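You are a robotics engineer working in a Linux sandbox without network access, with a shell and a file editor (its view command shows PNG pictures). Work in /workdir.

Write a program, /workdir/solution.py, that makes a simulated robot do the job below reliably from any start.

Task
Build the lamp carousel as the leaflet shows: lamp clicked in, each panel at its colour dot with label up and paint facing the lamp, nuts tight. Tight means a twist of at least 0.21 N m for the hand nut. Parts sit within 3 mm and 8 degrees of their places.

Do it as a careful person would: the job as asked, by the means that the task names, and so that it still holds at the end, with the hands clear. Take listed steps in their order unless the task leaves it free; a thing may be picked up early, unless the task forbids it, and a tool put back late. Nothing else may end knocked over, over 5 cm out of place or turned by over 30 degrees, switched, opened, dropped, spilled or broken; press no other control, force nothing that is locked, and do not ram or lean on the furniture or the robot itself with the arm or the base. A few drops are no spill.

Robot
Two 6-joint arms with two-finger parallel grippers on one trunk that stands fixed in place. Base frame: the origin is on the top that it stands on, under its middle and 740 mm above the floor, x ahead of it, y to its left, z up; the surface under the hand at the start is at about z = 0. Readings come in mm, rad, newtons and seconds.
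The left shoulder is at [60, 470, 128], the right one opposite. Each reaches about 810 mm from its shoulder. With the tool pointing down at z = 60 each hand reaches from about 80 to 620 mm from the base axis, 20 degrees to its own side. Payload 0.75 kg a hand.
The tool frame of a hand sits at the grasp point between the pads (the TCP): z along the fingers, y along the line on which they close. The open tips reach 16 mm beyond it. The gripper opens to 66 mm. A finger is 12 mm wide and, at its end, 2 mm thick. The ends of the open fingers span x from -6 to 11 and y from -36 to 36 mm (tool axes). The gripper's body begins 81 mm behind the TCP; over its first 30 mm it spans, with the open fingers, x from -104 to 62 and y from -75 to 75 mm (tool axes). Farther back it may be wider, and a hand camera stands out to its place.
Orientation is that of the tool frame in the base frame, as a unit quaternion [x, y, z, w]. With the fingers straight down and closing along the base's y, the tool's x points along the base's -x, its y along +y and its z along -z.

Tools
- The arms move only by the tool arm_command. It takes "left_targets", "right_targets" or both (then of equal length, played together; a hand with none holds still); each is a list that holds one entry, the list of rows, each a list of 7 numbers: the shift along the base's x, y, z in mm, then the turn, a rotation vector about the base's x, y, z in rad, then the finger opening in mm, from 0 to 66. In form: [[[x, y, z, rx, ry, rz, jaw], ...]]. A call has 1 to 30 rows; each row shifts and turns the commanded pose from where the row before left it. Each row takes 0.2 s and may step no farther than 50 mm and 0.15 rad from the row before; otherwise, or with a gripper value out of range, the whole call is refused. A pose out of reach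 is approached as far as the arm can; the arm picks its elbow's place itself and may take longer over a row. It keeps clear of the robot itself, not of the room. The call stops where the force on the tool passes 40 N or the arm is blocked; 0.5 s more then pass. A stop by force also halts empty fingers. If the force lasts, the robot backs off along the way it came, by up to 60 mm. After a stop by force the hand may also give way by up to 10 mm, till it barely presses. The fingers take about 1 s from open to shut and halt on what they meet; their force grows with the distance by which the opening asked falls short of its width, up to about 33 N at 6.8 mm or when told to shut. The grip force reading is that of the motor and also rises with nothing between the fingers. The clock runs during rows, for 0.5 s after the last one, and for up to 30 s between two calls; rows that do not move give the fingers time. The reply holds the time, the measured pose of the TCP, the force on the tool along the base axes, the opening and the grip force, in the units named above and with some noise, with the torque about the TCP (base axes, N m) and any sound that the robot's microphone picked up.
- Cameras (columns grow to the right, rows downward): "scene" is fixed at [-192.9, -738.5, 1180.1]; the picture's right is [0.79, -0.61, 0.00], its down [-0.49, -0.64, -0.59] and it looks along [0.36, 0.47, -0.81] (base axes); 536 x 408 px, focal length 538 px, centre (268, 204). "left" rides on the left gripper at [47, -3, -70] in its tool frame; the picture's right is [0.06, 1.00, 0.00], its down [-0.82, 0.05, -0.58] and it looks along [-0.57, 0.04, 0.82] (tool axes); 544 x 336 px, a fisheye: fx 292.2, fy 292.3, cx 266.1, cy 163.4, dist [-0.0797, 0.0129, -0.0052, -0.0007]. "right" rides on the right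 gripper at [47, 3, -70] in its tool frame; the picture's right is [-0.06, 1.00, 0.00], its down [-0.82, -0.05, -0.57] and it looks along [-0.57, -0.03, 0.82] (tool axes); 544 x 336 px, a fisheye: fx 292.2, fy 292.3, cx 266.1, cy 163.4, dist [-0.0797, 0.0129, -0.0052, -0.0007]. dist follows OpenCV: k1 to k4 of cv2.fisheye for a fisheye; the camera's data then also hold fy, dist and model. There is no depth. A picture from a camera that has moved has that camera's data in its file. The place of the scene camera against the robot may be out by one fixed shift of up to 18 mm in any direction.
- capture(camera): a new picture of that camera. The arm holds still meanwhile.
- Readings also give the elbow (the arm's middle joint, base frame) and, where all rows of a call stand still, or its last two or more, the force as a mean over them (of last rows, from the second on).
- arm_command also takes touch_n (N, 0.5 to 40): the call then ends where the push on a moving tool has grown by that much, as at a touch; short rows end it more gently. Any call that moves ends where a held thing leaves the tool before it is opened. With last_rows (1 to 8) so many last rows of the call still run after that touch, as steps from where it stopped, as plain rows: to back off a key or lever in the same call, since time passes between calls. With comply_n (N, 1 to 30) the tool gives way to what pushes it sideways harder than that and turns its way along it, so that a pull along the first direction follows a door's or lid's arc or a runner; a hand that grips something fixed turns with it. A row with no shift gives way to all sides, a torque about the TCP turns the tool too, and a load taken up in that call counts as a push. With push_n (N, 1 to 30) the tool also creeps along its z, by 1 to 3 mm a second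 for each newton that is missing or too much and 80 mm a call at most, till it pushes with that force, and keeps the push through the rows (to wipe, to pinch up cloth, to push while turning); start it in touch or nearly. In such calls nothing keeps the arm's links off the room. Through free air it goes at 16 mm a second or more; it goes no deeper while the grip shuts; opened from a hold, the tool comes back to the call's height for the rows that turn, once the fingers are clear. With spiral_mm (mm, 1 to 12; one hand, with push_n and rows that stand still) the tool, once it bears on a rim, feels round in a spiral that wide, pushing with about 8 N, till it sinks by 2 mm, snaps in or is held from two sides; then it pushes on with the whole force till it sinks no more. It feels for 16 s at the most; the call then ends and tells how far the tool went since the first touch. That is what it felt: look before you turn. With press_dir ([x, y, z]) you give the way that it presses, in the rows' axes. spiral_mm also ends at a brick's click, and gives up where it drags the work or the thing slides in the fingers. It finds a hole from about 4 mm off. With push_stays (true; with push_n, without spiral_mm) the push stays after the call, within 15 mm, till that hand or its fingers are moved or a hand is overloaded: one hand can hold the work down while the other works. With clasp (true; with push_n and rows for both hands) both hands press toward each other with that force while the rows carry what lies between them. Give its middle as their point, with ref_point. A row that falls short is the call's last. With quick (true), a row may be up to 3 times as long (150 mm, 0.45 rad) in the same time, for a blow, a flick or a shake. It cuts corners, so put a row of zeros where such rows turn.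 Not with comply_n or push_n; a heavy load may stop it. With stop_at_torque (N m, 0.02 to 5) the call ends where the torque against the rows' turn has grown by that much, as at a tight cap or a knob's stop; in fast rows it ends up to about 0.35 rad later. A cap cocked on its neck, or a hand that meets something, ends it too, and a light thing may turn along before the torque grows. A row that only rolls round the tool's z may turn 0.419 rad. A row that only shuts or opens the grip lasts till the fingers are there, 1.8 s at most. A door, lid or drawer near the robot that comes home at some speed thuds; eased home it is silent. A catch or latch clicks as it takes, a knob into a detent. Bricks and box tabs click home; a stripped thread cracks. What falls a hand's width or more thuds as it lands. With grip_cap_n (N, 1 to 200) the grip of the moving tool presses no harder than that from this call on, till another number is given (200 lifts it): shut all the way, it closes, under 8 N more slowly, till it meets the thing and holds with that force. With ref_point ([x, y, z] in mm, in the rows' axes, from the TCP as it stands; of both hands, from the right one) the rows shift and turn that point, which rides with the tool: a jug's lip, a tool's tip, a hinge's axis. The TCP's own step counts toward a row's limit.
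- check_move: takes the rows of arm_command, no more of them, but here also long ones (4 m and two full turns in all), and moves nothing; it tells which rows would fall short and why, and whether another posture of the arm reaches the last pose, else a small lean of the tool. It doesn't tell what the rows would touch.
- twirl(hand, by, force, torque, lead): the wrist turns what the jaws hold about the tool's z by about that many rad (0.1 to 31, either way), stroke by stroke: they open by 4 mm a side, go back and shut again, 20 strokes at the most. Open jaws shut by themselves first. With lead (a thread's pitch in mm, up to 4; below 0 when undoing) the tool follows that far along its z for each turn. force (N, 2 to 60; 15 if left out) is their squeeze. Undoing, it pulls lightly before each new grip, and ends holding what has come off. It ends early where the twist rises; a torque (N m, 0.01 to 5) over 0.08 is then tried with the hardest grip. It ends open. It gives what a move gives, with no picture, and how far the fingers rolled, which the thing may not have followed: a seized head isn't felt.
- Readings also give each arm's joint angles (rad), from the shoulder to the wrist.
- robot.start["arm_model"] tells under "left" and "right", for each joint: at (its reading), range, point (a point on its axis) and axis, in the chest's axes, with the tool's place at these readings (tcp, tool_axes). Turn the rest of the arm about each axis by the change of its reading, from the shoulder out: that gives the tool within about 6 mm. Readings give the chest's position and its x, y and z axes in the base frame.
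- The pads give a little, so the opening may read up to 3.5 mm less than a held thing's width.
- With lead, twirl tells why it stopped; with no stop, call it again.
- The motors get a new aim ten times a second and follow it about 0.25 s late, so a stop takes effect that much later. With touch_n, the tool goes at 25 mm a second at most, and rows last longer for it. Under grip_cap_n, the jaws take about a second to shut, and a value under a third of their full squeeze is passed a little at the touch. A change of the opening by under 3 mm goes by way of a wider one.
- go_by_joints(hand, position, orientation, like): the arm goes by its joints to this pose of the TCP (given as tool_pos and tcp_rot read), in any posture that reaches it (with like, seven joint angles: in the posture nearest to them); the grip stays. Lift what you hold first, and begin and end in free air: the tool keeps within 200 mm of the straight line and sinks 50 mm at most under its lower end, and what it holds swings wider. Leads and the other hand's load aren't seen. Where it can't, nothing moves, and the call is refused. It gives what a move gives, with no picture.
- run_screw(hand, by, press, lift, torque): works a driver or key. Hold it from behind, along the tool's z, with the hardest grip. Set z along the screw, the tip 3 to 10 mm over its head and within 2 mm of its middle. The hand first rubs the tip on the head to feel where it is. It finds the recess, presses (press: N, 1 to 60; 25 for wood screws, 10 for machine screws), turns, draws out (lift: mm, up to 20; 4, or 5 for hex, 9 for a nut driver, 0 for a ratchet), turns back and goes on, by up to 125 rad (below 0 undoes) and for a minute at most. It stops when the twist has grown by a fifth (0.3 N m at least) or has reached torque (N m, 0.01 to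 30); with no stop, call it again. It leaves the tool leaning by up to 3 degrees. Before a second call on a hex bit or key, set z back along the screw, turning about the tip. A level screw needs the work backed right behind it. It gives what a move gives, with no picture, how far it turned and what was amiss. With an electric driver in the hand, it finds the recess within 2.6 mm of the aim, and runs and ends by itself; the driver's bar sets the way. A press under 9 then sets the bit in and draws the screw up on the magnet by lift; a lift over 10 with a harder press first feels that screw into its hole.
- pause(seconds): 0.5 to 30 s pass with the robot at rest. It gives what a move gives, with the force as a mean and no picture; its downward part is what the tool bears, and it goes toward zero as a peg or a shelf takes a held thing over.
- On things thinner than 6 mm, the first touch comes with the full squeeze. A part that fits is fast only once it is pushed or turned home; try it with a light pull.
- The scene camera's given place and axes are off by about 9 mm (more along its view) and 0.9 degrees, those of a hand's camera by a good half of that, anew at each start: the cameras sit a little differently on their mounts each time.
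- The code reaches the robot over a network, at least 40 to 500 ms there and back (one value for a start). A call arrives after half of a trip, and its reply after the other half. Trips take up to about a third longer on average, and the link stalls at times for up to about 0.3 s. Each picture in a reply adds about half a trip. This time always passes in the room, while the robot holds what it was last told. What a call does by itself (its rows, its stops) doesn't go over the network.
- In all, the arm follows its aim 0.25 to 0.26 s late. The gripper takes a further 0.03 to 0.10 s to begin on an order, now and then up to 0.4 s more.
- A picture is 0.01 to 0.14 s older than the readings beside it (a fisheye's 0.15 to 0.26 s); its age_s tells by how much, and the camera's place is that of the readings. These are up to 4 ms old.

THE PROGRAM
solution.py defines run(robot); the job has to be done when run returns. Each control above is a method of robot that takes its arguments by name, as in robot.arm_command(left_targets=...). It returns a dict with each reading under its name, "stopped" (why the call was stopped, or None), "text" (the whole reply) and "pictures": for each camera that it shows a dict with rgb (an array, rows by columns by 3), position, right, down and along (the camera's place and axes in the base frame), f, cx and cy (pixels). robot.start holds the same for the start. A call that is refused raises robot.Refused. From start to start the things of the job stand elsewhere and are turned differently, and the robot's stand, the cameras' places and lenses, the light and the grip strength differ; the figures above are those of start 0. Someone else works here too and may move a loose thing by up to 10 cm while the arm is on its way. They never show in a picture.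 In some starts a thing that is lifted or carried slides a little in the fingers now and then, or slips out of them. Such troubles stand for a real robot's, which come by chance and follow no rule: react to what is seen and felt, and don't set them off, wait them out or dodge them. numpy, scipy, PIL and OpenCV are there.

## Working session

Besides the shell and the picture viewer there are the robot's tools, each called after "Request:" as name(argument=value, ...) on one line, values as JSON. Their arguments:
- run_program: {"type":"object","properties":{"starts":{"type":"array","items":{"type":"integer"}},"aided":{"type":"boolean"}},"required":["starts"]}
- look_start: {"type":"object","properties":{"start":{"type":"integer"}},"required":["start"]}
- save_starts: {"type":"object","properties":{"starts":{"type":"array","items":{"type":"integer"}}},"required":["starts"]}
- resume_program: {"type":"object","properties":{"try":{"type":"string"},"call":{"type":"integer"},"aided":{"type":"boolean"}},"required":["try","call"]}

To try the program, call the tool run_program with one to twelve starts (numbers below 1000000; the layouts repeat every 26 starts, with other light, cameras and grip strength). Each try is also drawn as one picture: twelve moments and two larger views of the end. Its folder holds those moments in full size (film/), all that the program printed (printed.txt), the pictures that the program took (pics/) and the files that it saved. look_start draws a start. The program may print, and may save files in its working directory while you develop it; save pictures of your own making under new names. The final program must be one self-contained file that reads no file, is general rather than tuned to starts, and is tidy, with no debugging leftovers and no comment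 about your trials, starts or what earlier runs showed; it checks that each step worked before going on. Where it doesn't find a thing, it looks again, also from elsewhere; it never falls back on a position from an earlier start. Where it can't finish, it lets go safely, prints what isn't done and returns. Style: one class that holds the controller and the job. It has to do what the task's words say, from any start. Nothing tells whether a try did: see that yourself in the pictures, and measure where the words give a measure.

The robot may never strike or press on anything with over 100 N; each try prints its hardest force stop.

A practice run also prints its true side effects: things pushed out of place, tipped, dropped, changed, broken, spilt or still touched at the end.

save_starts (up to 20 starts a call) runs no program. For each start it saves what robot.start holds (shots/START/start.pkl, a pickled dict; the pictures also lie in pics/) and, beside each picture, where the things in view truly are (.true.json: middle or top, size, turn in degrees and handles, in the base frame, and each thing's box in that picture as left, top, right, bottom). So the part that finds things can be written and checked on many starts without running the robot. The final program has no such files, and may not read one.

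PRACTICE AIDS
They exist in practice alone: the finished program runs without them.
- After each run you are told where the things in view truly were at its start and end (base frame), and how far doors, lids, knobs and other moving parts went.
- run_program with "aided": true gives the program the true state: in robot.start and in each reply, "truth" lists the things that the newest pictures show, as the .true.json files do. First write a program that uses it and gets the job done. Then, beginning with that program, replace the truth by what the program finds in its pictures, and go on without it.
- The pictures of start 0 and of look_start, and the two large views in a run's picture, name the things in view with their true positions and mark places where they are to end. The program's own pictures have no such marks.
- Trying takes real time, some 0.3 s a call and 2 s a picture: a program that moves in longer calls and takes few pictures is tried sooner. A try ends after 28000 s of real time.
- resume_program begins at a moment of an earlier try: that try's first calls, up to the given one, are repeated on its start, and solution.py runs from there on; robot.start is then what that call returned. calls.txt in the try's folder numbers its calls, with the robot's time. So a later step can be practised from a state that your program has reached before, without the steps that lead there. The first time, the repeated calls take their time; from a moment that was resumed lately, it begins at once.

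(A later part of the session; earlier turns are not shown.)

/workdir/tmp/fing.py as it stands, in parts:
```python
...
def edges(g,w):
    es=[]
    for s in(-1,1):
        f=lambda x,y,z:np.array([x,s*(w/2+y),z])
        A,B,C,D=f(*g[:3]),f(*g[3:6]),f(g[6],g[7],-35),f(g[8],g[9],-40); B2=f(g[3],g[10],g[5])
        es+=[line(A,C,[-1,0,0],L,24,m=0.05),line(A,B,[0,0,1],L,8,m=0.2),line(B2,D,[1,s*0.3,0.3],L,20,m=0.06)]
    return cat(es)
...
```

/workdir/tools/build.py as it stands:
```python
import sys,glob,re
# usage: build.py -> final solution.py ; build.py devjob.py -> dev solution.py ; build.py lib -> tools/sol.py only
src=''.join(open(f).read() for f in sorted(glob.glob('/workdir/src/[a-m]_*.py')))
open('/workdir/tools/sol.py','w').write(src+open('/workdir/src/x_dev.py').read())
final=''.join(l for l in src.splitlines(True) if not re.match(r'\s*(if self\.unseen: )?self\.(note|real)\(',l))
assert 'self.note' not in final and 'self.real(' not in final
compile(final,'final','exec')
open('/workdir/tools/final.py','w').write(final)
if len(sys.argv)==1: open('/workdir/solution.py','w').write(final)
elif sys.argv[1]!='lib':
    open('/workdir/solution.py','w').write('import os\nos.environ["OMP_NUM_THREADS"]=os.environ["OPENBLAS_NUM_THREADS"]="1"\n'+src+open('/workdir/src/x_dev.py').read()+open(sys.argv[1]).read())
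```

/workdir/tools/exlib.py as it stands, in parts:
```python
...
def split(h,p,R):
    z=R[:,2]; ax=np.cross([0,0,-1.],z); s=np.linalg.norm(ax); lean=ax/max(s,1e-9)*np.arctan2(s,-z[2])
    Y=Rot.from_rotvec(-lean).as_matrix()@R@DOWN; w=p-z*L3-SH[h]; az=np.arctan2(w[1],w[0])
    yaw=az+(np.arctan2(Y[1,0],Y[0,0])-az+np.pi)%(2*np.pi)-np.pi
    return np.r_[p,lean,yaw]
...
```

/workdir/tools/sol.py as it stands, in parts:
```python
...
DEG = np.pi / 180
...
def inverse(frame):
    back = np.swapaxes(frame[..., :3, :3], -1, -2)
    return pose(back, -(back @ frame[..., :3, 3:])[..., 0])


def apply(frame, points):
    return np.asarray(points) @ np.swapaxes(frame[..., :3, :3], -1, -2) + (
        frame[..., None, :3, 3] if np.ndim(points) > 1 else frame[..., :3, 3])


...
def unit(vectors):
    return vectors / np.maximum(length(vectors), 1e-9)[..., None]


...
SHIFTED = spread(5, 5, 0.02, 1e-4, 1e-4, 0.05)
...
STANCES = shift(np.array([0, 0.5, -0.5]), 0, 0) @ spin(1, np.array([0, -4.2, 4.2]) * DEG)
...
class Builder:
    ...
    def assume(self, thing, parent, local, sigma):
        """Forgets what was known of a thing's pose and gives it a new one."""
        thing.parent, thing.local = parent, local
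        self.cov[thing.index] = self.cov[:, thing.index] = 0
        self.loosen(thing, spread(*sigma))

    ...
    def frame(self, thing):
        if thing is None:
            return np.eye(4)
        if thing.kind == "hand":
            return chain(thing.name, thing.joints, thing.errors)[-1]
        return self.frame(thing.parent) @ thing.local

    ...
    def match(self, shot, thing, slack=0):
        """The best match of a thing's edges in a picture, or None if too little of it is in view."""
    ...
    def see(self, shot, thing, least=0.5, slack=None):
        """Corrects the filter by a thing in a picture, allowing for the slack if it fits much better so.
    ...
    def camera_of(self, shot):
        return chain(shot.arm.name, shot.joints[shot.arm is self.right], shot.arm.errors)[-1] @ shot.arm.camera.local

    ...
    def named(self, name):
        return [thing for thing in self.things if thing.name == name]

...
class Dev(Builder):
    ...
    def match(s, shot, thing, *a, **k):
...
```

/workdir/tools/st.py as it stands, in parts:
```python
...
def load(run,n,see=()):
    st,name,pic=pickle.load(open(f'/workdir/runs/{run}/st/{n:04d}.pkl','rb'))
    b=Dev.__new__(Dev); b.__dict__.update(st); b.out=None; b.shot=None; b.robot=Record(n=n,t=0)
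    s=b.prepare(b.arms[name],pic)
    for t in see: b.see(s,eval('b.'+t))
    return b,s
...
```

```bash
cd /workdir && n=$(grep -n "TWISTS" runs/032_start249/dev.txt | head -1 | cut -d: -f1); grep "=== nut" runs/032_start249/dev.txt; sed -n "$((n-14)),$((n+75))p" runs/032_start249/dev.txt | grep -v "sees\|no view" | cut -c1-210 | sed 's/TWISTS \[.*\(.\{12\}\)\] grip/TW \1 grip/'
```

```text
[683 1096s cpu58] === nut right merit 0.006 lean 0 relay [-0.26 -0.97 11.  ]
[703 1128s cpu60] === nut left merit 0.01 lean 12 final [ 0.26  0.97 11.  ]
[842 1395s cpu62] === nut right merit 0.501 lean 0 final [ 0.26 -0.97 11.  ]
[948 1624s cpu65] === nut right merit 0.503 lean 0 final [-0.97 -0.26 11.  ]
[793 1336s cpu62] jaw l 38.0 -> 38.3 0.1
[794 1337s cpu62] slide l [0.  0.  4.1] miss [ 0.  -0.6  0. ]
[795 1341s cpu62] roll -2.51 T [-0.01, -0.04, -0.04] F [-3.3, 4.5, -0.9] w 38.3 lag6 -0.008 nut in tool [array([-0.1,  1. , 16.6])]
[797 1343s cpu62] slide l [ 4.  -2.6 -5. ] miss [-0.9 -0.   0. ]
[798 1344s cpu62] jaw l 0.0 -> 27.2 15.9
[799 1346s cpu62] roll 0.7 T [-0.1, 0.26, 0.08] F [-0.9, 1.4, -0.8] w 26.9 lag6 0.01 nut in tool [array([ 2.4,  0.9, 11.8])]
[800 1347s cpu62] jaw l 38.0 -> 37.7 0.1
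[801 1348s cpu62] slide l [0.  0.  5.2] miss [ 0.6 -0.4 -1.1]
[802 1351s cpu62] roll -1.55 T [0.12, 0.04, -0.1] F [1.6, 0.3, 3.2] w 38.1 lag6 -0.008 nut in tool [array([ 4.7,  4.2, 19.5])]
[804 1353s cpu62] slide l [-3.4  3.  -7.7] miss [ 0.6 -0.3  1.4]
[805 1354s cpu62] jaw l 0.0 -> 27.6 26.9
[806 1355s cpu62] roll 0.25 T [0.1, 0.02, 0.08] F [0.6, 0.6, -0.5] w 27.5 lag6 0.009 nut in tool [array([ 2.2,  0.5, 13.7])]
[806 1355s cpu62] TWISTS [ 0.   -0.01] grip 27.0
[807 1356s cpu62] roll 0.25 T [-0.01, 0.07, 0.11] F [-0.6, -1.1, 0.4] w 27.3 lag6 0.013 nut in tool [array([ 2.2,  0.6, 13.9])]
[807 1356s cpu62] TW  -0.01  0.04 grip 27.6
[808 1357s cpu62] roll 0.25 T [0.05, 0.08, 0.19] F [1.2, -3.0, -0.2] w 26.6 lag6 0.012 nut in tool [array([ 2.3,  0.5, 14.1])]
[808 1357s cpu62] TW   0.04  0.11 grip 26.9
[809 1358s cpu62] roll 0.25 T [-0.03, 0.11, 0.34] F [0.8, -2.0, 0.3] w 26.5 lag6 0.012 nut in tool [array([ 2.2,  0.4, 14.2])]
[809 1358s cpu62] TW   0.11  0.28 grip 26.9
[810 1359s cpu62] roll 0.25 T [-0.16, 0.0, 0.31] F [-1.8, 1.9, -0.3] w 26.9 lag6 0.015 nut in tool [array([ 1.9,  0.5, 14.3])]
[810 1359s cpu62] TW   0.28  0.24 grip 27.4
[811 1360s cpu62] roll 0.25 T [0.01, 0.2, 0.26] F [1.8, -5.0, 3.7] w 26.7 lag6 0.014 nut in tool [array([ 2.5,  0.5, 14.2])]
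[811 1360s cpu62] TW   0.24  0.21 grip 26.9
[812 1362s cpu62] jaw l 38.0 -> 38.4 0.2
[813 1363s cpu62] slide l [0.  0.  3.3] miss [-0.2  0.2  0.9]
[814 1366s cpu62] roll -1.49 T [0.06, 0.03, -0.07] F [-1.2, 2.5, -0.6] w 38.4 lag6 -0.01 nut in tool [array([ 0.6,  4.8, 20.7])]
[816 1367s cpu62] slide l [ 1.7  2.7 -9.3] miss [0.7 0.1 0.6]
[817 1368s cpu62] jaw l 0.0 -> 27.5 26.4
[818 1370s cpu62] roll 0.25 T [0.19, 0.15, 0.26] F [-1.8, 0.8, -0.6] w 27.8 lag6 0.02 nut in tool [array([ 2.4,  0.2, 13. ])]
[818 1370s cpu62] TW   0.21  0.18 grip 27.0
[819 1370s cpu62] roll 0.25 T [0.12, 0.03, 0.36] F [-2.7, 2.3, -0.1] w 27.2 lag6 0.013 nut in tool [array([ 3.3,  0.1, 13.3])]
[819 1370s cpu62] TW   0.18  0.26 grip 26.7
[820 1372s cpu62] roll 0.25 T [0.16, -0.01, 0.34] F [-1.3, 0.2, -0.7] w 27.4 lag6 0.013 nut in tool [array([ 2.6,  0.5, 14.3])]
[820 1372s cpu62] TW   0.26  0.23 grip 26.9
[821 1373s cpu62] roll 0.25 T [0.1, 0.01, 0.33] F [-0.1, -0.9, 0.6] w 26.3 lag6 0.015 nut in tool [array([ 3.4,  0.5, 14.2])]
[821 1373s cpu62] TW   0.23  0.23 grip 26.9
[822 1374s cpu62] jaw l 38.0 -> 38.4 0.1
[823 1375s cpu62] slide l [0.  0.  3.4] miss [ 0.3 -0.4  1.1]
[824 1377s cpu62] roll -1.02 T [0.04, 0.05, -0.05] F [1.4, -2.2, 1.2] w 38.4 lag6 -0.008 nut in tool [array([ 2.8,  4.8, 16.2])]
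[826 1379s cpu62] slide l [-1.6  3.2 -4.4] miss [-0.8 -0.5 -0.2]
[827 1380s cpu62] jaw l 0.0 -> 27.7 27.5
[828 1381s cpu62] roll 0.25 T [0.13, 0.13, 0.27] F [2.8, -4.2, 1.0] w 27.9 lag6 0.02 nut in tool [array([ 0.8,  0.5, 12.3])]
[828 1381s cpu62] TW   0.23  0.19 grip 27.4
[829 1382s cpu62] roll 0.25 T [0.12, 0.04, 0.29] F [-0.1, -1.9, -0.2] w 27.3 lag6 0.019 nut in tool [array([-1.7,  0.4, 12.2])]
[829 1382s cpu62] TW   0.19  0.2  grip 27.2
[830 1383s cpu62] roll 0.25 T [0.12, 0.05, 0.22] F [-0.4, 0.0, 1.0] w 26.6 lag6 0.014 nut in tool [array([-4. ,  0.6, 12.4])]
[830 1383s cpu62] TW   0.2   0.13 grip 27.0
[831 1384s cpu62] jaw l 38.0 -> 37.7 0.1
[832 1385s cpu62] slide l [0.  0.  5.6] miss [ 0.4 -0.7  2.9]
[833 1387s cpu62] roll -0.75 T [0.06, -0.01, -0.01] F [-2.1, 4.4, -1.4] w 37.7 lag6 -0.011 nut in tool [array([-1.5,  2.4, 20.6])]
[835 1388s cpu62] slide l [ 3.7  1.1 -8.4] miss [ 0.2 -0.3  1.7]
[836 1390s cpu62] jaw l 0.0 -> 27.3 27.0
[837 1391s cpu62] roll 0.25 T [0.21, 0.22, 0.29] F [-1.7, 0.3, -0.2] w 28.0 lag6 0.018 nut in tool [array([ 2.9,  0.6, 14.3])]
[837 1391s cpu62] TW   0.13  0.22 grip 27.3
[838 1392s cpu62] roll 0.25 T [0.24, 0.08, 0.28] F [-1.0, -1.7, -0.5] w 26.8 lag6 0.013 nut in tool [array([ 3.3,  0.5, 15.3])]
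[838 1392s cpu62] TW   0.22  0.18 grip 26.6
[839 1393s cpu62] roll 0.25 T [0.01, -0.03, 0.33] F [-1.0, -1.8, -1.9] w 27.5 lag6 0.017 nut in tool [array([ 4.1,  0.9, 15.3])]
[839 1393s cpu62] TW   0.18  0.23 grip 27.7
[840 1394s cpu62] jaw l 38.0 -> 38.4 0.1
[841 1395s cpu62] slide l [-4.1  6.4 34.2] miss [-0.6  0.  -4.5]
[842 1395s cpu62] TRUE nut [] est [398.6  19.4 144. ]
[842 1395s cpu62] === nut right merit 0.501 lean 0 final [ 0.26 -0.97 11.  ]
[843 1400s cpu62] travel l [250. 370. 290.] q [-0.49 -0.44  1.79 -0.    1.79 -0.02] miss [-1.3 -0.  -0.2] [ 0.1 -0.2 -0. ] 
[844 1404s cpu62] travel r [  79. -288.   66.] q [ 1.49 -0.41  2.56 -0.04  1.    0.07] miss [-1.5  0.5  0.2] [-0.   0.3  0.2] 
[846 1405s cpu62] slide r [  0.   -0.6 -22.9] miss [ 0.2  0.6 -0.3]
[847 1406s cpu62] slide r [ -0.2  -0.6 -14.7] miss [-0.  -0.3 -0.5]
[848 1408s cpu62] slide r [ 0.   0.3 -6.5] miss [-0.2 -0.4  0.5]
[849 1408s cpu63] jaw r 0.0 -> 26.1 27.1
[850 1410s cpu63] slide r [ 0.   0.  20.3] miss [-0.6 -1.4 -0.7]
[852 1416s cpu63] travel r [ 383. -141.  194.] q [ 0.81  0.36  1.2  -0.04  1.57  0.13] miss [-1.1  0.2  0.2] [ 0.2 -0.3  0.1] 
[854 1422s cpu63] travel l [ 263. -103.  205.] q [-1.52  0.76  0.85  1.08  1.37 -1.54] miss [ 3.5  0.  -0.6] [ 0.1  0.1 -0.1] 
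[855 1424s cpu63] jaw l 66.0 -> 66.1 0.1
[857 1426s cpu63] travel r [ 388. -141.  179.] q [ 0.8   0.37  1.23 -0.04  1.52  0.08] miss [-0.8 -0.9  1.9] [ 0.   0.1 -0. ] 
[858 1427s cpu63] slide r [-1.2  0.2  1.9] miss [ 0.5 -0.5  0.3]
```

```bash
cd /workdir && cat > tmp/s9.py <<'E'
import re,glob,sys
import numpy as np
for d in sys.argv[1:]:
    prev=None
    for l in open('runs/'+d+'/dev.txt'):
        if '=== nut' in l and 'final' in l: print(d,l.strip()[:90])
        if ' roll ' in l: prev=l
        if 'jaw' in l and '0.0 ->' in l: j=l
        if 'TWISTS' in l:
            t=re.search(r'TWISTS \[(.*?)\] grip (\S+)',l)
            w=re.search(r' w (\S+)',prev).group(1); n=re.search(r'array\((.*?)\)',prev).group(1)
            print('   ',t.group(1).split()[-1],'grip',t.group(2),'w',w,n, '' if j is None else 'REGRIP '+j.split('->')[1].strip()); j=None
E
python3 tmp/s9.py 031_start241 031_start237 032_start245
```

```text
031_start241 [568 958s cpu41] === nut right merit 0.148 lean 4 final [-0.87 -0.5  11.  ]
    0. grip 21.2 w 27.2 [ 1.3,  0.6, 11.2] REGRIP 27.2 21.1
    -0. grip 21.1 w 27.2 [ 1.2,  0.6, 11.2] 
    0. grip 20.9 w 27.2 [ 1.1,  0.7, 11.1] 
    -0.02 grip 21.8 w 27.0 [ 1.2,  0.8, 11.1] 
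    0.03 grip 21.0 w 27.3 [ 1.2,  0.6, 11.1] 
    -0.02 grip 20.9 w 26.8 [ 1.1,  0.6, 11.1] 
    0.07 grip 20.6 w 26.6 [ 1.2,  0.6, 11. ] 
    0.13 grip 20.9 w 26.3 [ 1.5,  0.4, 11. ] 
    0.29 grip 21.0 w 26.3 [ 1.2,  0.4, 10.9] 
    0.25 grip 20.9 w 27.2 [-1.7,  0.4, 11. ] 
    0.28 grip 21.2 w 26.5 [-0.3,  0.4,  9.7] REGRIP 27.4 20.9
    0.32 grip 20.9 w 26.6 [-3.4,  0.3,  9.8] 
031_start241 [717 1274s cpu48] === nut right merit 0.473 lean 0 final [-0.5  -0.87 11.  ]
    0.17 grip 21.0 w 27.0 [1.3, 0.5, 9.2] REGRIP 26.9 21.1
    -0.08 grip 20.6 w 26.7 [0.1, 0.4, 9. ] 
    0.32 grip 21.1 w 26.5 [-0.5,  0.6,  9.1] 
    0.21 grip 21.2 w 26.3 [-3.7,  0.3,  9. ] 
    0.3 grip 20.7 w 26.6 [ 3.3, -0. , 10.2] REGRIP 27.1 21.6
    0.15 grip 21.0 w 27.1 [ 0.8,  0.4, 10. ] 
    0.21 grip 21.1 w 26.5 [-0.2,  0.2, 10.1] 
    0.24 grip 20.9 w 26.9 [-2.5,  0.6, 10.2] 
    0.22 grip 20.8 w 26.6 [ 2. ,  0.7, 11.1] REGRIP 26.9 21.3
    0.16 grip 21.0 w 27.1 [ 2.1,  0.7, 11.4] 
    0.23 grip 20.8 w 26.5 [ 1.7,  0.8, 11.2] 
    0.18 grip 20.2 w 27.2 [ 1.5,  0.8, 11.4] 
    0.14 grip 21.2 w 26.4 [ 1.6,  0.4, 11.3] 
    0.24 grip 21.6 w 27.0 [ 2.8,  0.4, 11.4] 
031_start241 [836 1510s cpu51] === nut right merit 0.496 lean 0 final [ 0.26 -0.97 11.  ]
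031_start241 [884 1619s cpu55] === nut right merit 0.267 lean 0 final [ 1. -0. 11.]
    0.03 grip 20.8 w 27.0 [2.2, 0.3, 9.5] REGRIP 27.0 21.1
    0.07 grip 20.7 w 27.0 [2.2, 0.3, 9.3] 
    0.28 grip 21.3 w 26.7 [2.2, 0.2, 9.4] 
    0.05 grip 20.8 w 26.8 [0.1, 0.4, 9.1] 
    0.3 grip 21.1 w 26.6 [-0.5,  0.4,  9.3] 
    0.31 grip 20.8 w 26.4 [ 3.3,  0.3, 10.7] REGRIP 27.0 21.1
    0.16 grip 21.0 w 27.0 [ 4. ,  0.4, 10.6] 
    0.2 grip 21.3 w 26.6 [ 3.1,  0.5, 10.7] 
    0.17 grip 20.4 w 27.1 [ 2.8,  0.6, 10.7] 
    0.01 grip 20.8 w 26.8 [ 2.6,  0.6, 10.7] 
    0.23 grip 21.0 w 27.2 [ 2.8,  0.4, 10.7] 
    0.05 grip 21.1 w 26.5 [ 2.7,  0.2, 10.8] 
    0.23 grip 21.1 w 26.7 [ 2.7,  0.1, 10.9] 
031_start237 [599 1023s cpu44] === nut left merit 0.203 lean 4 final [-0.26  0.97 11.  ]
    0.2 grip 22.4 w 26.7 [ 1.4,  0.3, 12. ] REGRIP 26.7 22.3
    0.2 grip 22.1 w 27.4 [ 1.9,  0.4, 12.1] 
    0.14 grip 21.9 w 26.2 [ 0.8,  0.5, 12.5] 
    0.19 grip 21.9 w 26.9 [ 1.8,  0.6, 12.4] 
    0.05 grip 21.6 w 26.9 [ 2.6,  0.8, 12.2] 
    0.27 grip 21.9 w 26.8 [ 1.9,  0.7, 12.3] 
    0.13 grip 22.0 w 27.2 [ 2.3,  0.7, 12.4] 
    0.31 grip 21.7 w 26.6 [ 3.7,  0.4, 12.4] 
    0.19 grip 22.7 w 27.5 [ 3.3,  0.4, 12.7] 
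    0.32 grip 21.7 w 26.7 [ 2.6,  0.4, 12.7] 
    0.17 grip 21.6 w 27.2 [ 3.8,  0. , 13. ] 
    0.34 grip 21.7 w 26.5 [ 6. , -0.2, 12.6] 
031_start237 [714 1265s cpu48] === nut right merit 0.335 lean 0 final [ 0.26 -0.97 11.  ]
    0.07 grip 21.8 w 27.1 [ 2.4,  0.8, 10.2] REGRIP 27.1 22.2
    0.15 grip 21.9 w 26.9 [ 2.5,  0.8, 10.1] 
    0.23 grip 22.5 w 26.2 [ 2.6,  0.4, 10.1] 
    0.23 grip 22.4 w 26.8 [ 2.5,  0.3, 10.1] 
    0.12 grip 22.1 w 26.9 [ 1.6,  0.1, 10.2] 
    0.4 grip 22.3 w 26.9 [ 0.2, -0.1, 10.3] 
031_start237 [816 1491s cpu50] === nut right merit 0.496 lean 0 final [-0.26 -0.97 11.  ]
    0.09 grip 22.6 w 27.1 [ 2.1, -0. , 10.2] REGRIP 27.1 21.9
    0.03 grip 21.6 w 27.0 [ 2.3,  0.1, 10.4] 
    0.3 grip 21.9 w 26.2 [ 2.1,  0.1, 10.4] 
    0.28 grip 22.3 w 26.7 [ 1.6, -0. , 10.2] 
    0.1 grip 22.0 w 26.8 [ 2.4, -0.2, 10.1] 
    0.44 grip 22.1 w 26.6 [-0.2, -0.1, 10.1] 
032_start245 [687 1128s cpu66] === nut left merit 0.31 lean 4 final [ 1. -0. 11.]
    0.26 grip 22.4 w 26.9 [ 1. , -0.1, 11.2] REGRIP 26.9 22.2
    0.29 grip 21.8 w 27.3 [ 1. ,  0.1, 11.3] 
    0.11 grip 22.1 w 26.8 [ 0.8,  0.2, 11.5] 
    0.25 grip 21.9 w 26.7 [ 1.2,  0.3, 11.5] 
    0.14 grip 21.9 w 27.3 [-0.3,  0.7, 11.3] 
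    0.37 grip 22.1 w 26.5 [-0.3,  0.9, 11.3] 
032_start245 [809 1380s cpu71] === nut left merit 0.314 lean 4 final [ 1. -0. 11.]
    0.26 grip 22.1 w 27.3 [ 1.2, -0. , 11.1] REGRIP 27.3 22.4
    0.11 grip 21.8 w 27.2 [ 0.9,  0.2, 11.2] 
    0.39 grip 22.3 w 26.6 [ 0.7,  0.6, 11.1] 
032_start245 [910 1600s cpu73] === nut right merit 0.497 lean 0 final [-0.87 -0.5  11.  ]
    0.11 grip 22.0 w 26.8 [ 2.2,  0.6, 11.1] REGRIP 26.8 22.0
    0.19 grip 21.6 w 27.2 [ 1.9,  0.4, 10.8] 
    0.27 grip 22.1 w 26.7 [ 1.9,  0.2, 10.7] 
    0.42 grip 21.7 w 26.4 [ 2.1,  0.3, 10.5] 
```

```bash
cd /workdir && cat > tmp/s10.py <<'E'
import re,glob,sys
import numpy as np
rows=[]
for d in sorted(glob.glob('runs/0[23]*_start*')):
    if int(d[5:8])<24: continue
    try: f=open(d+'/dev.txt')
    except: continue
    cur=None
    for l in f:
        if '=== nut' in l and 'final' in l:
            cur=dict(d=d[5:],lean=int(re.search(r'lean (-?\d+)',l).group(1)),t=[],z=[],g=[]); rows.append(cur)
        if ' roll ' in l: prev=l
        if 'TWISTS' in l and cur:
            t=re.search(r'TWISTS \[(.*?)\] grip (\S+)',l); n=re.search(r'array\(\[(.*?)\]\)',prev)
            if t and n: cur['t'].append(float(t.group(1).split()[-1])); cur['g'].append(float(t.group(2))); cur['z'].append(float(n.group(1).split(',')[2]))
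rows=[r for r in rows if r['t']]
print(len(rows))
for r in sorted(rows,key=lambda r:max(r['t']))[:14]: print(r['d'],'lean',r['lean'],'max',max(r['t']),'n',len(r['t']),'grip',np.mean(r['g']).round(),'z',np.mean(r['z']).round(1))
print()
for r in rows:
    if r['lean']>=8: print(r['d'],'lean',r['lean'],'max',max(r['t']),'n',len(r['t']),'grip',np.mean(r['g']).round(),'z',np.mean(r['z']).round(1))
print('grips',np.percentile([np.mean(r['g']) for r in rows],[0,5,25,50,75,100]))
E
python3 tmp/s10.py
```

```text
150
028_start197 lean 12 max 0.26 n 12 grip 27.0 z 12.1
032_start249 lean 12 max 0.28 n 16 grip 27.0 z 13.8
026_start132 lean 0 max 0.3 n 7 grip 24.0 z 10.7
027_start138 lean 4 max 0.3 n 11 grip 20.0 z 11.7
027_start140 lean 0 max 0.3 n 8 grip 23.0 z 9.1
026_start131 lean 4 max 0.31 n 9 grip 28.0 z 11.0
027_start136 lean 0 max 0.31 n 14 grip 21.0 z 9.7
031_start241 lean 0 max 0.31 n 13 grip 21.0 z 10.2
026_start130 lean 4 max 0.32 n 9 grip 33.0 z 10.9
031_start241 lean 4 max 0.32 n 12 grip 21.0 z 10.9
031_start241 lean 0 max 0.32 n 14 grip 21.0 z 10.3
027_start136 lean 0 max 0.33 n 8 grip 21.0 z 10.8
027_start137 lean 0 max 0.33 n 9 grip 33.0 z 10.1
032_start246 lean 4 max 0.33 n 6 grip 29.0 z 10.3

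026_start129 lean 8 max 0.4 n 4 grip 31.0 z 10.6
027_start144 lean 8 max 0.44 n 6 grip 29.0 z 12.1
028_start146 lean 8 max 0.43 n 5 grip 33.0 z 13.3
028_start171 lean 12 max 0.38 n 4 grip 33.0 z 13.8
028_start172 lean 8 max 0.4 n 5 grip 33.0 z 12.5
028_start176 lean 8 max 0.42 n 4 grip 33.0 z 11.6
028_start197 lean 12 max 0.26 n 12 grip 27.0 z 12.1
028_start223 lean 12 max 0.42 n 5 grip 33.0 z 13.1
031_start233 lean 8 max 0.38 n 9 grip 27.0 z 11.4
032_start248 lean 8 max 0.44 n 4 grip 33.0 z 13.0
032_start249 lean 12 max 0.28 n 16 grip 27.0 z 13.8
032_start250 lean 8 max 0.47 n 5 grip 33.0 z 13.1
grips [20.         21.12333333 27.01666667 32.6875     32.98       33.35      ]
```

```bash
cd /workdir && grep "STANCE\|STRAIGHTEN\|===" runs/032_start252/dev.txt | cut -c1-150; cat runs/032_start252/printed.txt | tail -5
```

```text
[22 50s cpu6] === lamp right merit 0.999 lean 0 final [  0.   0. 101.]
[50 92s cpu9] === narrow tube right merit 0.923 lean 16 final [ -0.   0. 100.]
[97 179s cpu14] === wide tube right merit 0.694 lean 16 final [  0.   0. 100.]
[145 266s cpu18] === lid right merit 0.374 lean 0 final [ 0.  0. 12.]
[171 307s cpu19] === blue panel left merit 0.978 lean 0 final [  0. -10. 108.]
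[205 355s cpu21] STANCE blue panel [ 10.5 -30.5 -27.7] way [0.26 0.7  0.66]
[205 355s cpu21] === yellow panel left merit 0.851 lean 16 final [  0. -10. 108.]
[240 412s cpu25] STANCE yellow panel [ 21.7 -11.6 -30.8] way [0.24 0.8  0.54]
[240 412s cpu25] === red panel left merit 0.414 lean 0 relay [  0.   0. 108.]
[277 474s cpu28] === red panel right merit 0.686 lean 0 final [  0. -10. 108.]
[312 533s cpu30] STANCE red panel [ 12.  -13.5 -29.5] way [ 0.36 -0.76  0.55]
[312 533s cpu30] === orange panel left merit 0.894 lean 0 final [  0. -10. 108.]
[347 590s cpu32] STANCE orange panel [ 12.9 -23.1 -29. ] way [ 0.31 -0.77  0.55]
[347 590s cpu32] === green panel left merit 0.845 lean 0 final [  0.   0. 108.]
[384 664s cpu38] STANCE green panel [-19.3 -14.4  23.7] way [ 0.31 -0.82  0.48]
[384 664s cpu38] STRAIGHTEN green panel left 0.996 lean 0
[399 690s cpu39] STANCE green panel [ 15.5   7.5 -35. ] way [ 0.35 -0.65  0.67]
[401 692s cpu39] STANCE green panel [ 40.7   3.7 -66.6] way [ 0.32 -0.8   0.51]
[401 692s cpu39] === purple panel left merit 0.673 lean 24 final [  0.  10. 108.]
[435 746s cpu43] STANCE purple panel [ 26.8 -25.9 -25.1] way [ 0.3  -0.82  0.48]
[435 746s cpu43] === spacer right merit 0.245 lean 40 final [  0.   0. 106.]
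[474 810s cpu46] === spacer right merit 0.523 lean 16 final [  0.   0. 106.]
[507 859s cpu48] === spacer right merit 0.533 lean 16 final [  0.  -0. 106.]
[544 919s cpu51] STANCE yellow panel [ 21.5 -21.4 -24.3] way [ 0.31 -0.84  0.45]
[546 923s cpu51] STANCE blue panel [ 17.1 -27.9 -32.1] way [0.3  0.85 0.43]
[548 929s cpu52] STANCE orange panel [ 19.5 -24.1 -30.1] way [ 0.28 -0.72  0.63]
[550 934s cpu52] STANCE green panel [ 19.3  -3.2 -33.9] way [0.3  0.78 0.55]
[552 938s cpu53] STANCE purple panel [ 35.8 -23.5 -32.4] way [ 0.24 -0.79  0.56]
[554 943s cpu53] STANCE red panel [ 19.8 -14.7 -30.2] way [ 0.34 -0.77  0.54]
[554 943s cpu54] === ring left merit 0.604 lean 0 final [22.  82.1 -2. ]
[585 990s cpu58] === nut right merit 0.163 lean 0 relay [-0.5  -0.87 11.  ]
[604 1022s cpu59] === nut left merit 0.27 lean 4 final [ 0.26  0.97 11.  ]
[712 1256s cpu61] === nut right merit 0.281 lean 4 final [-0.5  -0.87 11.  ]
[820 1488s cpu64] === nut right merit 0.506 lean 0 final [-0.87 -0.5  11.  ]
The carousel is built.
left to do [] calls 921 cpu 66
```

```bash
cd /workdir && python3 tools/build.py lib && cat tools/st.py && cat > tmp/s11.py <<'E'
import sys,glob
sys.path.insert(0,'tools')
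from st import *
run,name,first=sys.argv[1],sys.argv[2],int(sys.argv[3])
for f in sorted(glob.glob(f'runs/{run}/st/*.pkl')):
    n=int(f[-8:-4])
    if n<first: continue
    b,s=load(run,n); b.quiet=True
    p=b.named(name)[0]
    ok=b.see(s,b.base,0.45,SHIFTED)
    out=[]
    for st in STANCES:
        b.assume(p,b.base,p.seat.local@st,(0.4,0.6,0.3,0.003,0.003,0.008))
        m=b.match(s,p)
        out.append(None if not m else round((m.fits-0.5)@m.edges[:,2]/120-0.2*m.surprise,1))
    b.assume(p,b.base,p.seat.local,(0.6,0.6,0.3,0.003,0.05,0.008)); m=b.match(s,p)
    print(n,s.arm.name,ok,out,unit(apply(inverse(b.frame(p)),b.camera_of(s)[:3,3])-80*Z),None if not m else (len(m.edges),round(m.share,2),m.twist[:3].round(1),(m.twist[3:]/DEG).round(1)), 'base',b.base.local[:2,3].round(1))
E
python3 tmp/s11.py 032_start252 "green panel" 395 2>&1 | sed 's/np.float64//g; s/array//g'
```

```text
import os; os.environ['OMP_NUM_THREADS']='1'
from rect import *
from mont import mont
Dev.files=False
def load(run,n,see=()):
    st,name,pic=pickle.load(open(f'/workdir/runs/{run}/st/{n:04d}.pkl','rb'))
    b=Dev.__new__(Dev); b.__dict__.update(st); b.out=None; b.shot=None; b.robot=Record(n=n,t=0)
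    s=b.prepare(b.arms[name],pic)
    for t in see: b.see(s,eval('b.'+t))
    return b,s
def log(run): return pickle.load(open(f'/workdir/runs/{run}/log.pkl','rb'))
399 left True [(15.5), (7.5), (-35.0)] [ 0.35 -0.65  0.67] (116, (0.7), ([-0. ,  0. ,  0.2]), ([ 0.1, -1.8,  0. ])) base [281.8 -10.1]
401 left True [(25.2), (-3.8), (-31.6)] [ 0.32 -0.8   0.51] (116, (0.87), ([ 0.1,  0.1, -0.1]), ([-0. , -1.6,  0.5])) base [281.8 -10.1]
404 left None [None, None, None] [-0.31 -0.87  0.38] None base [281.8 -10.1]
406 left None [None, None, None] [-0.27 -0.88  0.39] None base [281.8 -10.1]
412 left None [None, None, None] [-0.28 -0.89  0.35] None base [281.8 -10.1]
415 left True [None, None, None] [0.17 0.32 0.93] None base [281.8 -10.1]
417 right True [(-1.3), (-1.2), (-14.5)] [-0.06  1.    0.03] (100, (0.58), ([-0., -0.,  0.]), ([-0. , -0.7, -0.3])) base [281.8 -10.1]
420 left True [None, None, None] [0.16 0.35 0.92] None base [281.8 -10.1]
421 right True [(1.3), (-4.9), (-15.2)] [-0.06  1.    0.03] (100, (0.66), ([ 0. , -0.1, -0.4]), ([-0. , -2.1, -0.1])) base [281.8 -10.1]
426 left True [None, None, None] [0.19 0.41 0.89] None base [281.8 -10.1]
427 right True [(8.6), (-8.7), (-15.8)] [-0.06  1.    0.03] (100, (0.72), ([ 0.3, -0. , -0.1]), ([ 0. , -1.9,  1.5])) base [281.8 -10.1]
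432 right True [(7.5), (-8.6), (-15.0)] [-0.05  1.    0.03] (100, (0.72), ([ 0.2, -0. , -0.1]), ([ 0. , -2.1,  0.9])) base [281.8 -10.1]
435 left True [(0.7), (5.4), (-15.9)] [0.82 0.14 0.56] (102, (0.55), ([-0.1, -0. ,  0.2]), ([-0.1, -1. , -0.2])) base [281.7 -10.1]
438 right True [None, None, None] [-0.05  0.96  0.27] None base [281.7 -10.1]
445 right None [None, None, None] [-0.14  0.94  0.32] None base [281.7 -10.1]
447 right None [None, None, None] [-0.59  0.16  0.79] None base [281.7 -10.1]
449 left True [(-2.0), (7.1), (-4.8)] [-0.75 -0.52  0.41] (49, (0.74), ([0.2, 0. , 0.3]), ([-0.1, -3. ,  0. ])) base [281.7 -10.1]
[451 0s cpu2]   l sees left n104 sh0.76 sur0.1 [-0.  0.  0.] [ 0.  0. -0.] sg [0.1 0.1 0.1] [0.1 0.1 0.1]
451 left True [(3.7), (0.4), (-6.8)] [-0.43 -0.7   0.58] (23, (0.86), ([-0.9,  0.7,  0.1]), ([ 0. , -0.7,  0.4])) base [281.7 -10.1]
454 right None [None, None, None] [-0.62  0.16  0.77] None base [281.7 -10.1]
[455 0s cpu2]   l sees left n104 sh0.76 sur0.1 [0. 0. 0.] [0. 0. 0.] sg [0.1 0.1 0.1] [0.1 0.1 0.1]
455 left True [(3.8), (2.6), (-6.3)] [-0.43 -0.7   0.58] (20, (0.89), ([-0.8,  0.6,  0.1]), ([-0. , -0.9,  0.4])) base [281.7 -10.1]
457 right None [None, None, None] [-0.62  0.17  0.77] None base [281.7 -10.1]
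[458 0s cpu2]   l sees left n104 sh0.76 sur0.1 [0. 0. 0.] [0. 0. 0.] sg [0.1 0.1 0.1] [0.1 0.1 0.1]
458 left True [(-0.1), (1.8), (-5.2)] [-0.43 -0.7   0.58] (20, (0.88), ([-0.7,  0.7,  0.1]), ([-0. , -0.9,  0.4])) base [281.7 -10.1]
470 right True [None, None, None] [-0.92  0.26  0.3 ] None base [281.7 -10.1]
[471 0s cpu2]   l sees left n104 sh0.73 sur0.1 [-0.  0.  0.] [-0.  0.  0.] sg [0.1 0.1 0.1] [0.1 0.1 0.1]
471 left True [(1.4), (1.5), (-4.2)] [-0.43 -0.7   0.57] (16, (1.0), ([-0.8,  0.5, -0. ]), ([ 0. , -0.6,  0.5])) base [281.7 -10.1]
[474 0s cpu2]   l sees left n104 sh0.73 sur0.1 [0. 0. 0.] [-0.  0.  0.] sg [0.1 0.1 0.1] [0.1 0.1 0.1]
474 left True [(0.5), (1.4), (-4.2)] [-0.43 -0.7   0.57] (16, (1.0), ([-0.9,  0.4, -0.1]), ([ 0. , -0.6,  0.5])) base [281.7 -10.1]
477 right True [None, None, None] [-0.15  0.93  0.32] None base [281.7 -10.2]
483 right True [None, None, None] [-0.18  0.92  0.35] None base [281.7 -10.1]
485 right True [None, None, None] [0.09 0.1  0.99] None base [281.7 -10.1]
[487 0s cpu2]   l sees left n104 sh0.76 sur0.2 [-0.  0. -0.] [0. 0. 0.] sg [0.1 0.1 0.1] [0.1 0.1 0.1]
487 left True [(-4.0), (-2.7), None] [-0.03 -0.95  0.32] (41, (0.9), ([-0.2, -0. , -0.1]), ([-0. , -1.9, -0.1])) base [281.7 -10.1]
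[489 0s cpu2]   l sees left n104 sh0.68 sur0.1 [-0. -0.  0.] [-0. -0. -0.] sg [0.1 0.1 0.1] [0.1 0.1 0.1]
489 left True [(-10.8), (-1.4), (-33.9)] [ 0.28 -0.87  0.41] (86, (0.68), ([-0.3, -0.5, -0.2]), ([ 0.1, -1.9, -0.9])) base [281.7 -10.1]
491 right True [None, None, None] [0.09 0.09 0.99] None base [281.7 -10.1]
[492 0s cpu2]   l sees left n104 sh0.68 sur0.1 [ 0. -0.  0.] [-0. -0. -0.] sg [0.1 0.1 0.1] [0.1 0.1 0.1]
492 left True [(-2.8), (-1.8), (-35.9)] [ 0.28 -0.87  0.41] (86, (0.67), ([-0.6, -0.4, -0.1]), ([ 0.1, -1.1, -0.4])) base [281.7 -10.1]
494 right True [None, None, None] [0.1  0.1  0.99] None base [281.7 -10.1]
[495 0s cpu3]   l sees left n104 sh0.68 sur0.1 [ 0. -0.  0.] [-0.  0. -0.] sg [0.1 0.1 0.1] [0.1 0.1 0.1]
495 left True [(0.1), (-3.2), (-36.0)] [ 0.28 -0.87  0.41] (86, (0.6), ([-0.3,  0. ,  0.1]), ([ 0. , -1.1,  0.5])) base [281.7 -10.1]
503 right True [(-4.8), (-9.3), (-14.9)] [0.23 0.27 0.94] (42, (0.81), ([-0. ,  0.2, -0.2]), ([-0.1, -1.8, -0.2])) base [281.7 -10.1]
[504 0s cpu3]   l sees left n104 sh0.69 sur0.2 [-0. -0.  0.] [-0. -0.  0.] sg [0.1 0.1 0.1] [0.1 0.1 0.1]
504 left True [(1.9), (1.5), (-4.5)] [ 0.28 -0.87  0.42] (15, (0.91), ([-0., -0.,  0.]), ([ 0., -2.,  0.])) base [281.7 -10.1]
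[507 0s cpu3]   l sees left n104 sh0.69 sur0.3 [-0. -0.  0.] [-0. -0.  0.] sg [0.1 0.1 0.1] [0.1 0.1 0.1]
507 left True [(3.6), (-2.3), (-17.2)] [ 0.28 -0.87  0.42] (38, (0.83), ([-0.1, -0. , -0.1]), ([ 0.1, -1.3,  0.7])) base [281.7 -10.1]
510 right True [(0.6), (0.6), None] [-0.2   0.89  0.4 ] (13, (0.75), ([-0.6, -0.1, -0. ]), ([ 0. , -5. ,  0.1])) base [281.7 -10.1]
516 right True [None, None, None] [-0.23  0.87  0.42] None base [281.8 -10. ]
518 right True [(-7.2), (-4.6), (-24.5)] [-0.26  0.54  0.8 ] (87, (0.69), ([1.2, 0.4, 0.1]), ([ 0. , -2.5,  0.1])) base [281.7 -10. ]
520 left True [(-7.0), (-1.3), (-15.1)] [-0.18 -0.77  0.61] (58, (0.82), ([-0.8,  0.1, -0.1]), ([ 0.2, -1.7,  0.1])) base [281.7 -10. ]
522 left True [(15.9), (5.6), (-13.7)] [0.7  0.07 0.71] (63, (0.84), ([-0.3, -0.3,  0.4]), ([-0.1, -1.4, -0.6])) base [281.7 -10. ]
524 right True [(2.2), (1.8), (-25.2)] [-0.27  0.56  0.78] (86, (0.74), ([ 0.8,  0.2, -0.1]), ([ 0. , -2.3,  0.2])) base [281.7 -10. ]
525 left True [(18.0), (5.0), (-14.2)] [0.7  0.07 0.71] (64, (0.87), ([-0.4, -0.4,  0.4]), ([-0.1, -1.1, -0.3])) base [281.7 -10. ]
537 right True [None, None, None] [-0.39  0.81  0.43] None base [281.7 -10. ]
538 left True [(17.8), (3.3), (-15.1)] [0.71 0.07 0.71] (65, (0.85), ([-0.3, -0. ,  0.2]), ([ 0. , -1. , -0.1])) base [281.7 -10. ]
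541 left True [(15.8), (3.4), (-16.9)] [0.71 0.07 0.7 ] (65, (0.8), ([-0.2,  0.1,  0.2]), ([ 0. , -1. , -0.3])) base [281.7 -10. ]
544 right True [None, (2.9), None] [-0.72  0.62  0.33] None base [281.6 -10. ]
546 left True [(7.4), None, (-21.6)] [ 0.14 -0.9   0.41] (42, (0.83), ([-1.2, -0.3, -0.6]), ([ 0. , -0.3,  0.5])) base [281.6 -10. ]
[548 0s cpu4]   l sees left n104 sh0.71 sur0.1 [-0. -0. -0.] [ 0. -0.  0.] sg [0.1 0.1 0.1] [0.1 0.1 0.1]
548 left True [(-2.3), (3.2), (-25.6)] [-0.51 -0.7   0.5 ] (80, (0.66), ([-0. , -0. ,  0.1]), ([ 0. , -2.4,  0.3])) base [281.6 -10. ]
550 right True [(19.3), (-3.2), (-33.9)] [0.3  0.78 0.55] (116, (0.85), ([ 0. ,  0.2, -0.4]), ([-0. , -2. , -0.3])) base [281.6 -10. ]
552 right True [(21.9), (11.2), (-17.1)] [0.75 0.12 0.65] (88, (0.91), ([-0.1,  0.1,  0. ]), ([-0.1, -1.6,  0.1])) base [281.6 -10.1]
554 right True [(5.4), (3.3), (-8.8)] [-0.09  0.88  0.46] (59, (0.9), ([-0.,  0.,  0.]), ([-0. , -2.1,  0.3])) base [281.6 -10.1]
557 left None [None, None, None] [-0.59 -0.8   0.09] None base [281.6 -10.1]
564 left None [None, None, None] [-0.59 -0.8   0.07] None base [281.6 -10.1]
566 left True [None, None, None] [-0.26 -0.45  0.86] None base [281.6 -10.1]
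568 right True [(-1.6), (0.6), (-5.7)] [-0.63  0.54  0.56] (36, (0.79), ([-0.3,  0.2, -0.4]), ([-0.1, -1.6, -0.2])) base [281.6 -10.1]
571 left True [None, None, None] [-0.3  -0.51  0.81] None base [281.6 -10.1]
572 right True [(7.0), (-2.2), (-16.7)] [-0.63  0.54  0.56] (51, (0.73), ([ 0. , -0.3,  0.1]), ([ 0. , -2. ,  0.2])) base [281.6 -10.1]
581 left True [None, None, None] [-0.33 -0.56  0.76] None base [281.6 -10.1]
582 right True [(8.3), (-5.8), (-6.2)] [-0.63  0.53  0.56] (36, (0.99), ([ 0. ,  0.1, -0. ]), ([-0. , -1.8,  0.2])) base [281.6 -10.1]
585 right True [(8.2), (2.3), (-6.4)] [-0.63  0.53  0.56] (36, (0.97), ([0.1, 0.1, 0. ]), ([-0. , -1.9,  0.2])) base [281.6 -10.1]
588 right True [None, None, None] [0.5  0.85 0.16] None base [281.6 -10.1]
590 right True [None, None, None] [0.49 0.86 0.16] None base [281.6 -10.1]
596 right None [None, None, None] [0.5  0.86 0.07] None base [281.8 -10.2]
598 right True [None, None, None] [ 0.95 -0.29  0.12] None base [281.8 -10.3]
604 right True [(1.5), (1.4), (1.3)] [ 0.92 -0.3   0.27] (14, (0.91), ([ 0. , -0.2,  0.1]), ([ 0.1, -2. , -0.2])) base [281.8 -10.3]
608 left True [None, None, None] [ 0.59 -0.79  0.18] None base [281.7 -10.1]
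614 left True [None, None, None] [ 0.62 -0.79  0.05] None base [281.7 -10.1]
616 left True [(6.9), (6.1), (-1.1)] [-0.56 -0.4   0.73] (34, (0.94), ([ 0., -0.,  0.]), ([-0. , -2.1,  0. ])) base [281.7 -10.1]
619 right True [(8.5), (-1.1), (-1.5)] [-0.5   0.53  0.68] (32, (0.92), ([0.4, 0.2, 0.2]), ([ 0. , -1.4,  0.1])) base [281.7 -10.1]
621 left True [(5.4), (4.7), (-2.8)] [-0.59 -0.42  0.69] (31, (0.96), ([-0.1,  0. , -0. ]), ([ 0. , -2.1, -0. ])) base [281.7 -10.1]
622 right True [(7.3), (-1.0), (-2.0)] [-0.5   0.53  0.68] (32, (0.86), ([0.3, 0.1, 0.1]), ([ 0. , -1.6,  0.1])) base [281.7 -10.1]
636 left True [None, None, None] [-0.69 -0.03  0.72] None base [281.5 -11.5]
644 left True [None, None, None] [-0.7  -0.04  0.71] None base [280.9 -12. ]
653 left True [None, None, None] [-0.69 -0.02  0.72] None base [281.5 -10. ]
659 left True [None, None, None] [-0.69 -0.05  0.72] None base [281.  -11.5]
667 left True [None, None, None] [-0.71 -0.03  0.71] None base [283.4 -10.1]
674 left True [None, None, None] [-0.7  -0.02  0.71] None base [281.5  -9.6]
682 left True [None, None, None] [-0.71 -0.03  0.7 ] None base [281.9  -9.7]
689 left True [None, None, None] [-0.7  -0.02  0.71] None base [281.6  -9.1]
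696 left True [None, None, None] [-0.6  -0.41  0.69] None base [281.4  -9.3]
702 left True [None, None, None] [-0.62 -0.2   0.76] None base [282.3 -14.3]
712 left True [None, None, None] [-0.53 -0.38  0.76] None base [282.5  -9.8]
715 right True [None, None, None] [0.16 0.98 0.12] None base [282.4 -10. ]
721 right True [None, None, None] [0.18 0.98 0.04] None base [283.5 -11.4]
723 right True [None, None, None] [0.2  0.03 0.98] None base [282.3  -9.8]
726 left True [(-3.7), (-8.5), (2.9)] [ 0.55 -0.8   0.25] (83, (0.7), ([0.4, 0.3, 0. ]), ([0. , 2.6, 0.3])) base [281.9  -9.5]
728 right True [None, None, None] [0.22 0.03 0.98] None base [281.8  -9.4]
729 left True [(-4.3), (-9.0), (2.8)] [ 0.54 -0.8   0.26] (82, (0.7), ([0.2, 0.2, 0. ]), ([0. , 2.6, 0.2])) base [281.7  -9.4]
743 right True [(-3.0), (-4.3), (2.1)] [-0.28 -0.33  0.9 ] (19, (0.77), ([ 0., -0., -0.]), ([ 0. ,  3.5, -0. ])) base [281.6  -9.3]
751 right True [(-2.3), (-5.2), (1.9)] [-0.26 -0.32  0.91] (17, (0.8), ([ 0., -0., -0.]), ([0. , 3.8, 0. ])) base [281.6  -9.2]
758 right True [(-3.2), (-4.8), (2.5)] [-0.29 -0.32  0.9 ] (19, (0.82), ([ 0., -0., -0.]), ([0. , 3.9, 0. ])) base [280.6 -10.4]
767 right True [(-2.8), (-5.3), (2.2)] [-0.27 -0.33  0.91] (18, (0.77), ([ 0., -0., -0.]), ([0., 4., 0.])) base [280.7  -9.6]
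773 right True [(-2.4), (-4.6), (1.9)] [-0.26 -0.31  0.91] (18, (0.84), ([-0.1,  0.1, -0. ]), ([0. , 3.8, 0. ])) base [282.1  -8.4]
781 right True [(-2.4), (-5.2), (2.2)] [-0.27 -0.32  0.91] (18, (0.81), ([ 0.,  0., -0.]), ([0. , 4.1, 0. ])) base [281.1  -9.2]
788 right True [(-2.6), (-5.4), (2.1)] [-0.27 -0.32  0.91] (18, (0.78), ([ 0.,  0., -0.]), ([0. , 4.1, 0. ])) base [280.9  -9.7]
795 right True [(-3.6), (-6.4), (2.2)] [-0.29 -0.32  0.9 ] (21, (0.76), ([ 0. , -0.1, -0. ]), ([0. , 4.1, 0. ])) base [280.6  -9.5]
802 right True [None, None, None] [0.05 0.07 1.  ] None base [280.4 -10.2]
808 right True [(-0.4), (-3.4), (-2.8)] [-0.23 -0.06  0.97] (13, (1.0), ([-0.1,  0. ,  0. ]), ([ 0., -8., -0.])) base [282.9  -9.2]
820 right True [None, None, None] [0.22 0.01 0.98] None base [279.9 -10.6]
822 right None [None, None, None] [-0.01  0.99  0.15] None base [280.4  -9.9]
828 right None [None, None, None] [-0.02  1.    0.06] None base [280.4 -10. ]
830 right True [None, (-1.2), None] [-0.23  0.61  0.76] None base [280.4 -10.5]
832 left None [(5.4), (-6.3), (9.1)] [-0.71 -0.33  0.62] (25, (0.88), ([0.7, 0. , 0.5]), ([ 0. ,  3.3, -0.1])) base [280.5 -10.2]
834 left True [None, None, None] [ 0.16 -0.56  0.81] None base [280.4 -10.3]
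836 right True [None, None, None] [-0.24  0.65  0.72] None base [280.5 -10.3]
837 left True [None, None, None] [ 0.16 -0.56  0.81] None base [280.5 -10.3]
847 right True [None, None, None] [-0.6   0.45  0.67] None base [280.4 -10.3]
855 right True [None, None, None] [-0.59  0.44  0.68] None base [280.4 -10.3]
863 right True [None, None, None] [-0.59  0.44  0.67] None base [280.2 -11.1]
870 right True [None, None, None] [-0.6   0.44  0.67] None base [280.  -12.3]
877 right True [None, None, None] [-0.59  0.44  0.67] None base [281.1 -12.2]
884 right True [None, None, None] [-0.6   0.44  0.67] None base [279.7 -13.4]
891 right True [None, None, None] [-0.6   0.46  0.66] None base [281.  -12.3]
899 right True [None, None, None] [-0.61  0.44  0.66] None base [280.  -12.7]
905 right True [None, None, None] [-0.3   0.68  0.66] None base [281.9 -13.9]
911 right True [(-7.5), (-9.7), (7.1)] [-0.49  0.6   0.63] (32, (0.89), ([-0.1,  0. , -0.1]), ([-0.1,  4.2,  0.1])) base [281.6 -13.4]
920 right True [None, None, None] [-0.24  0.6   0.76] None base [282.5 -13.9]
```

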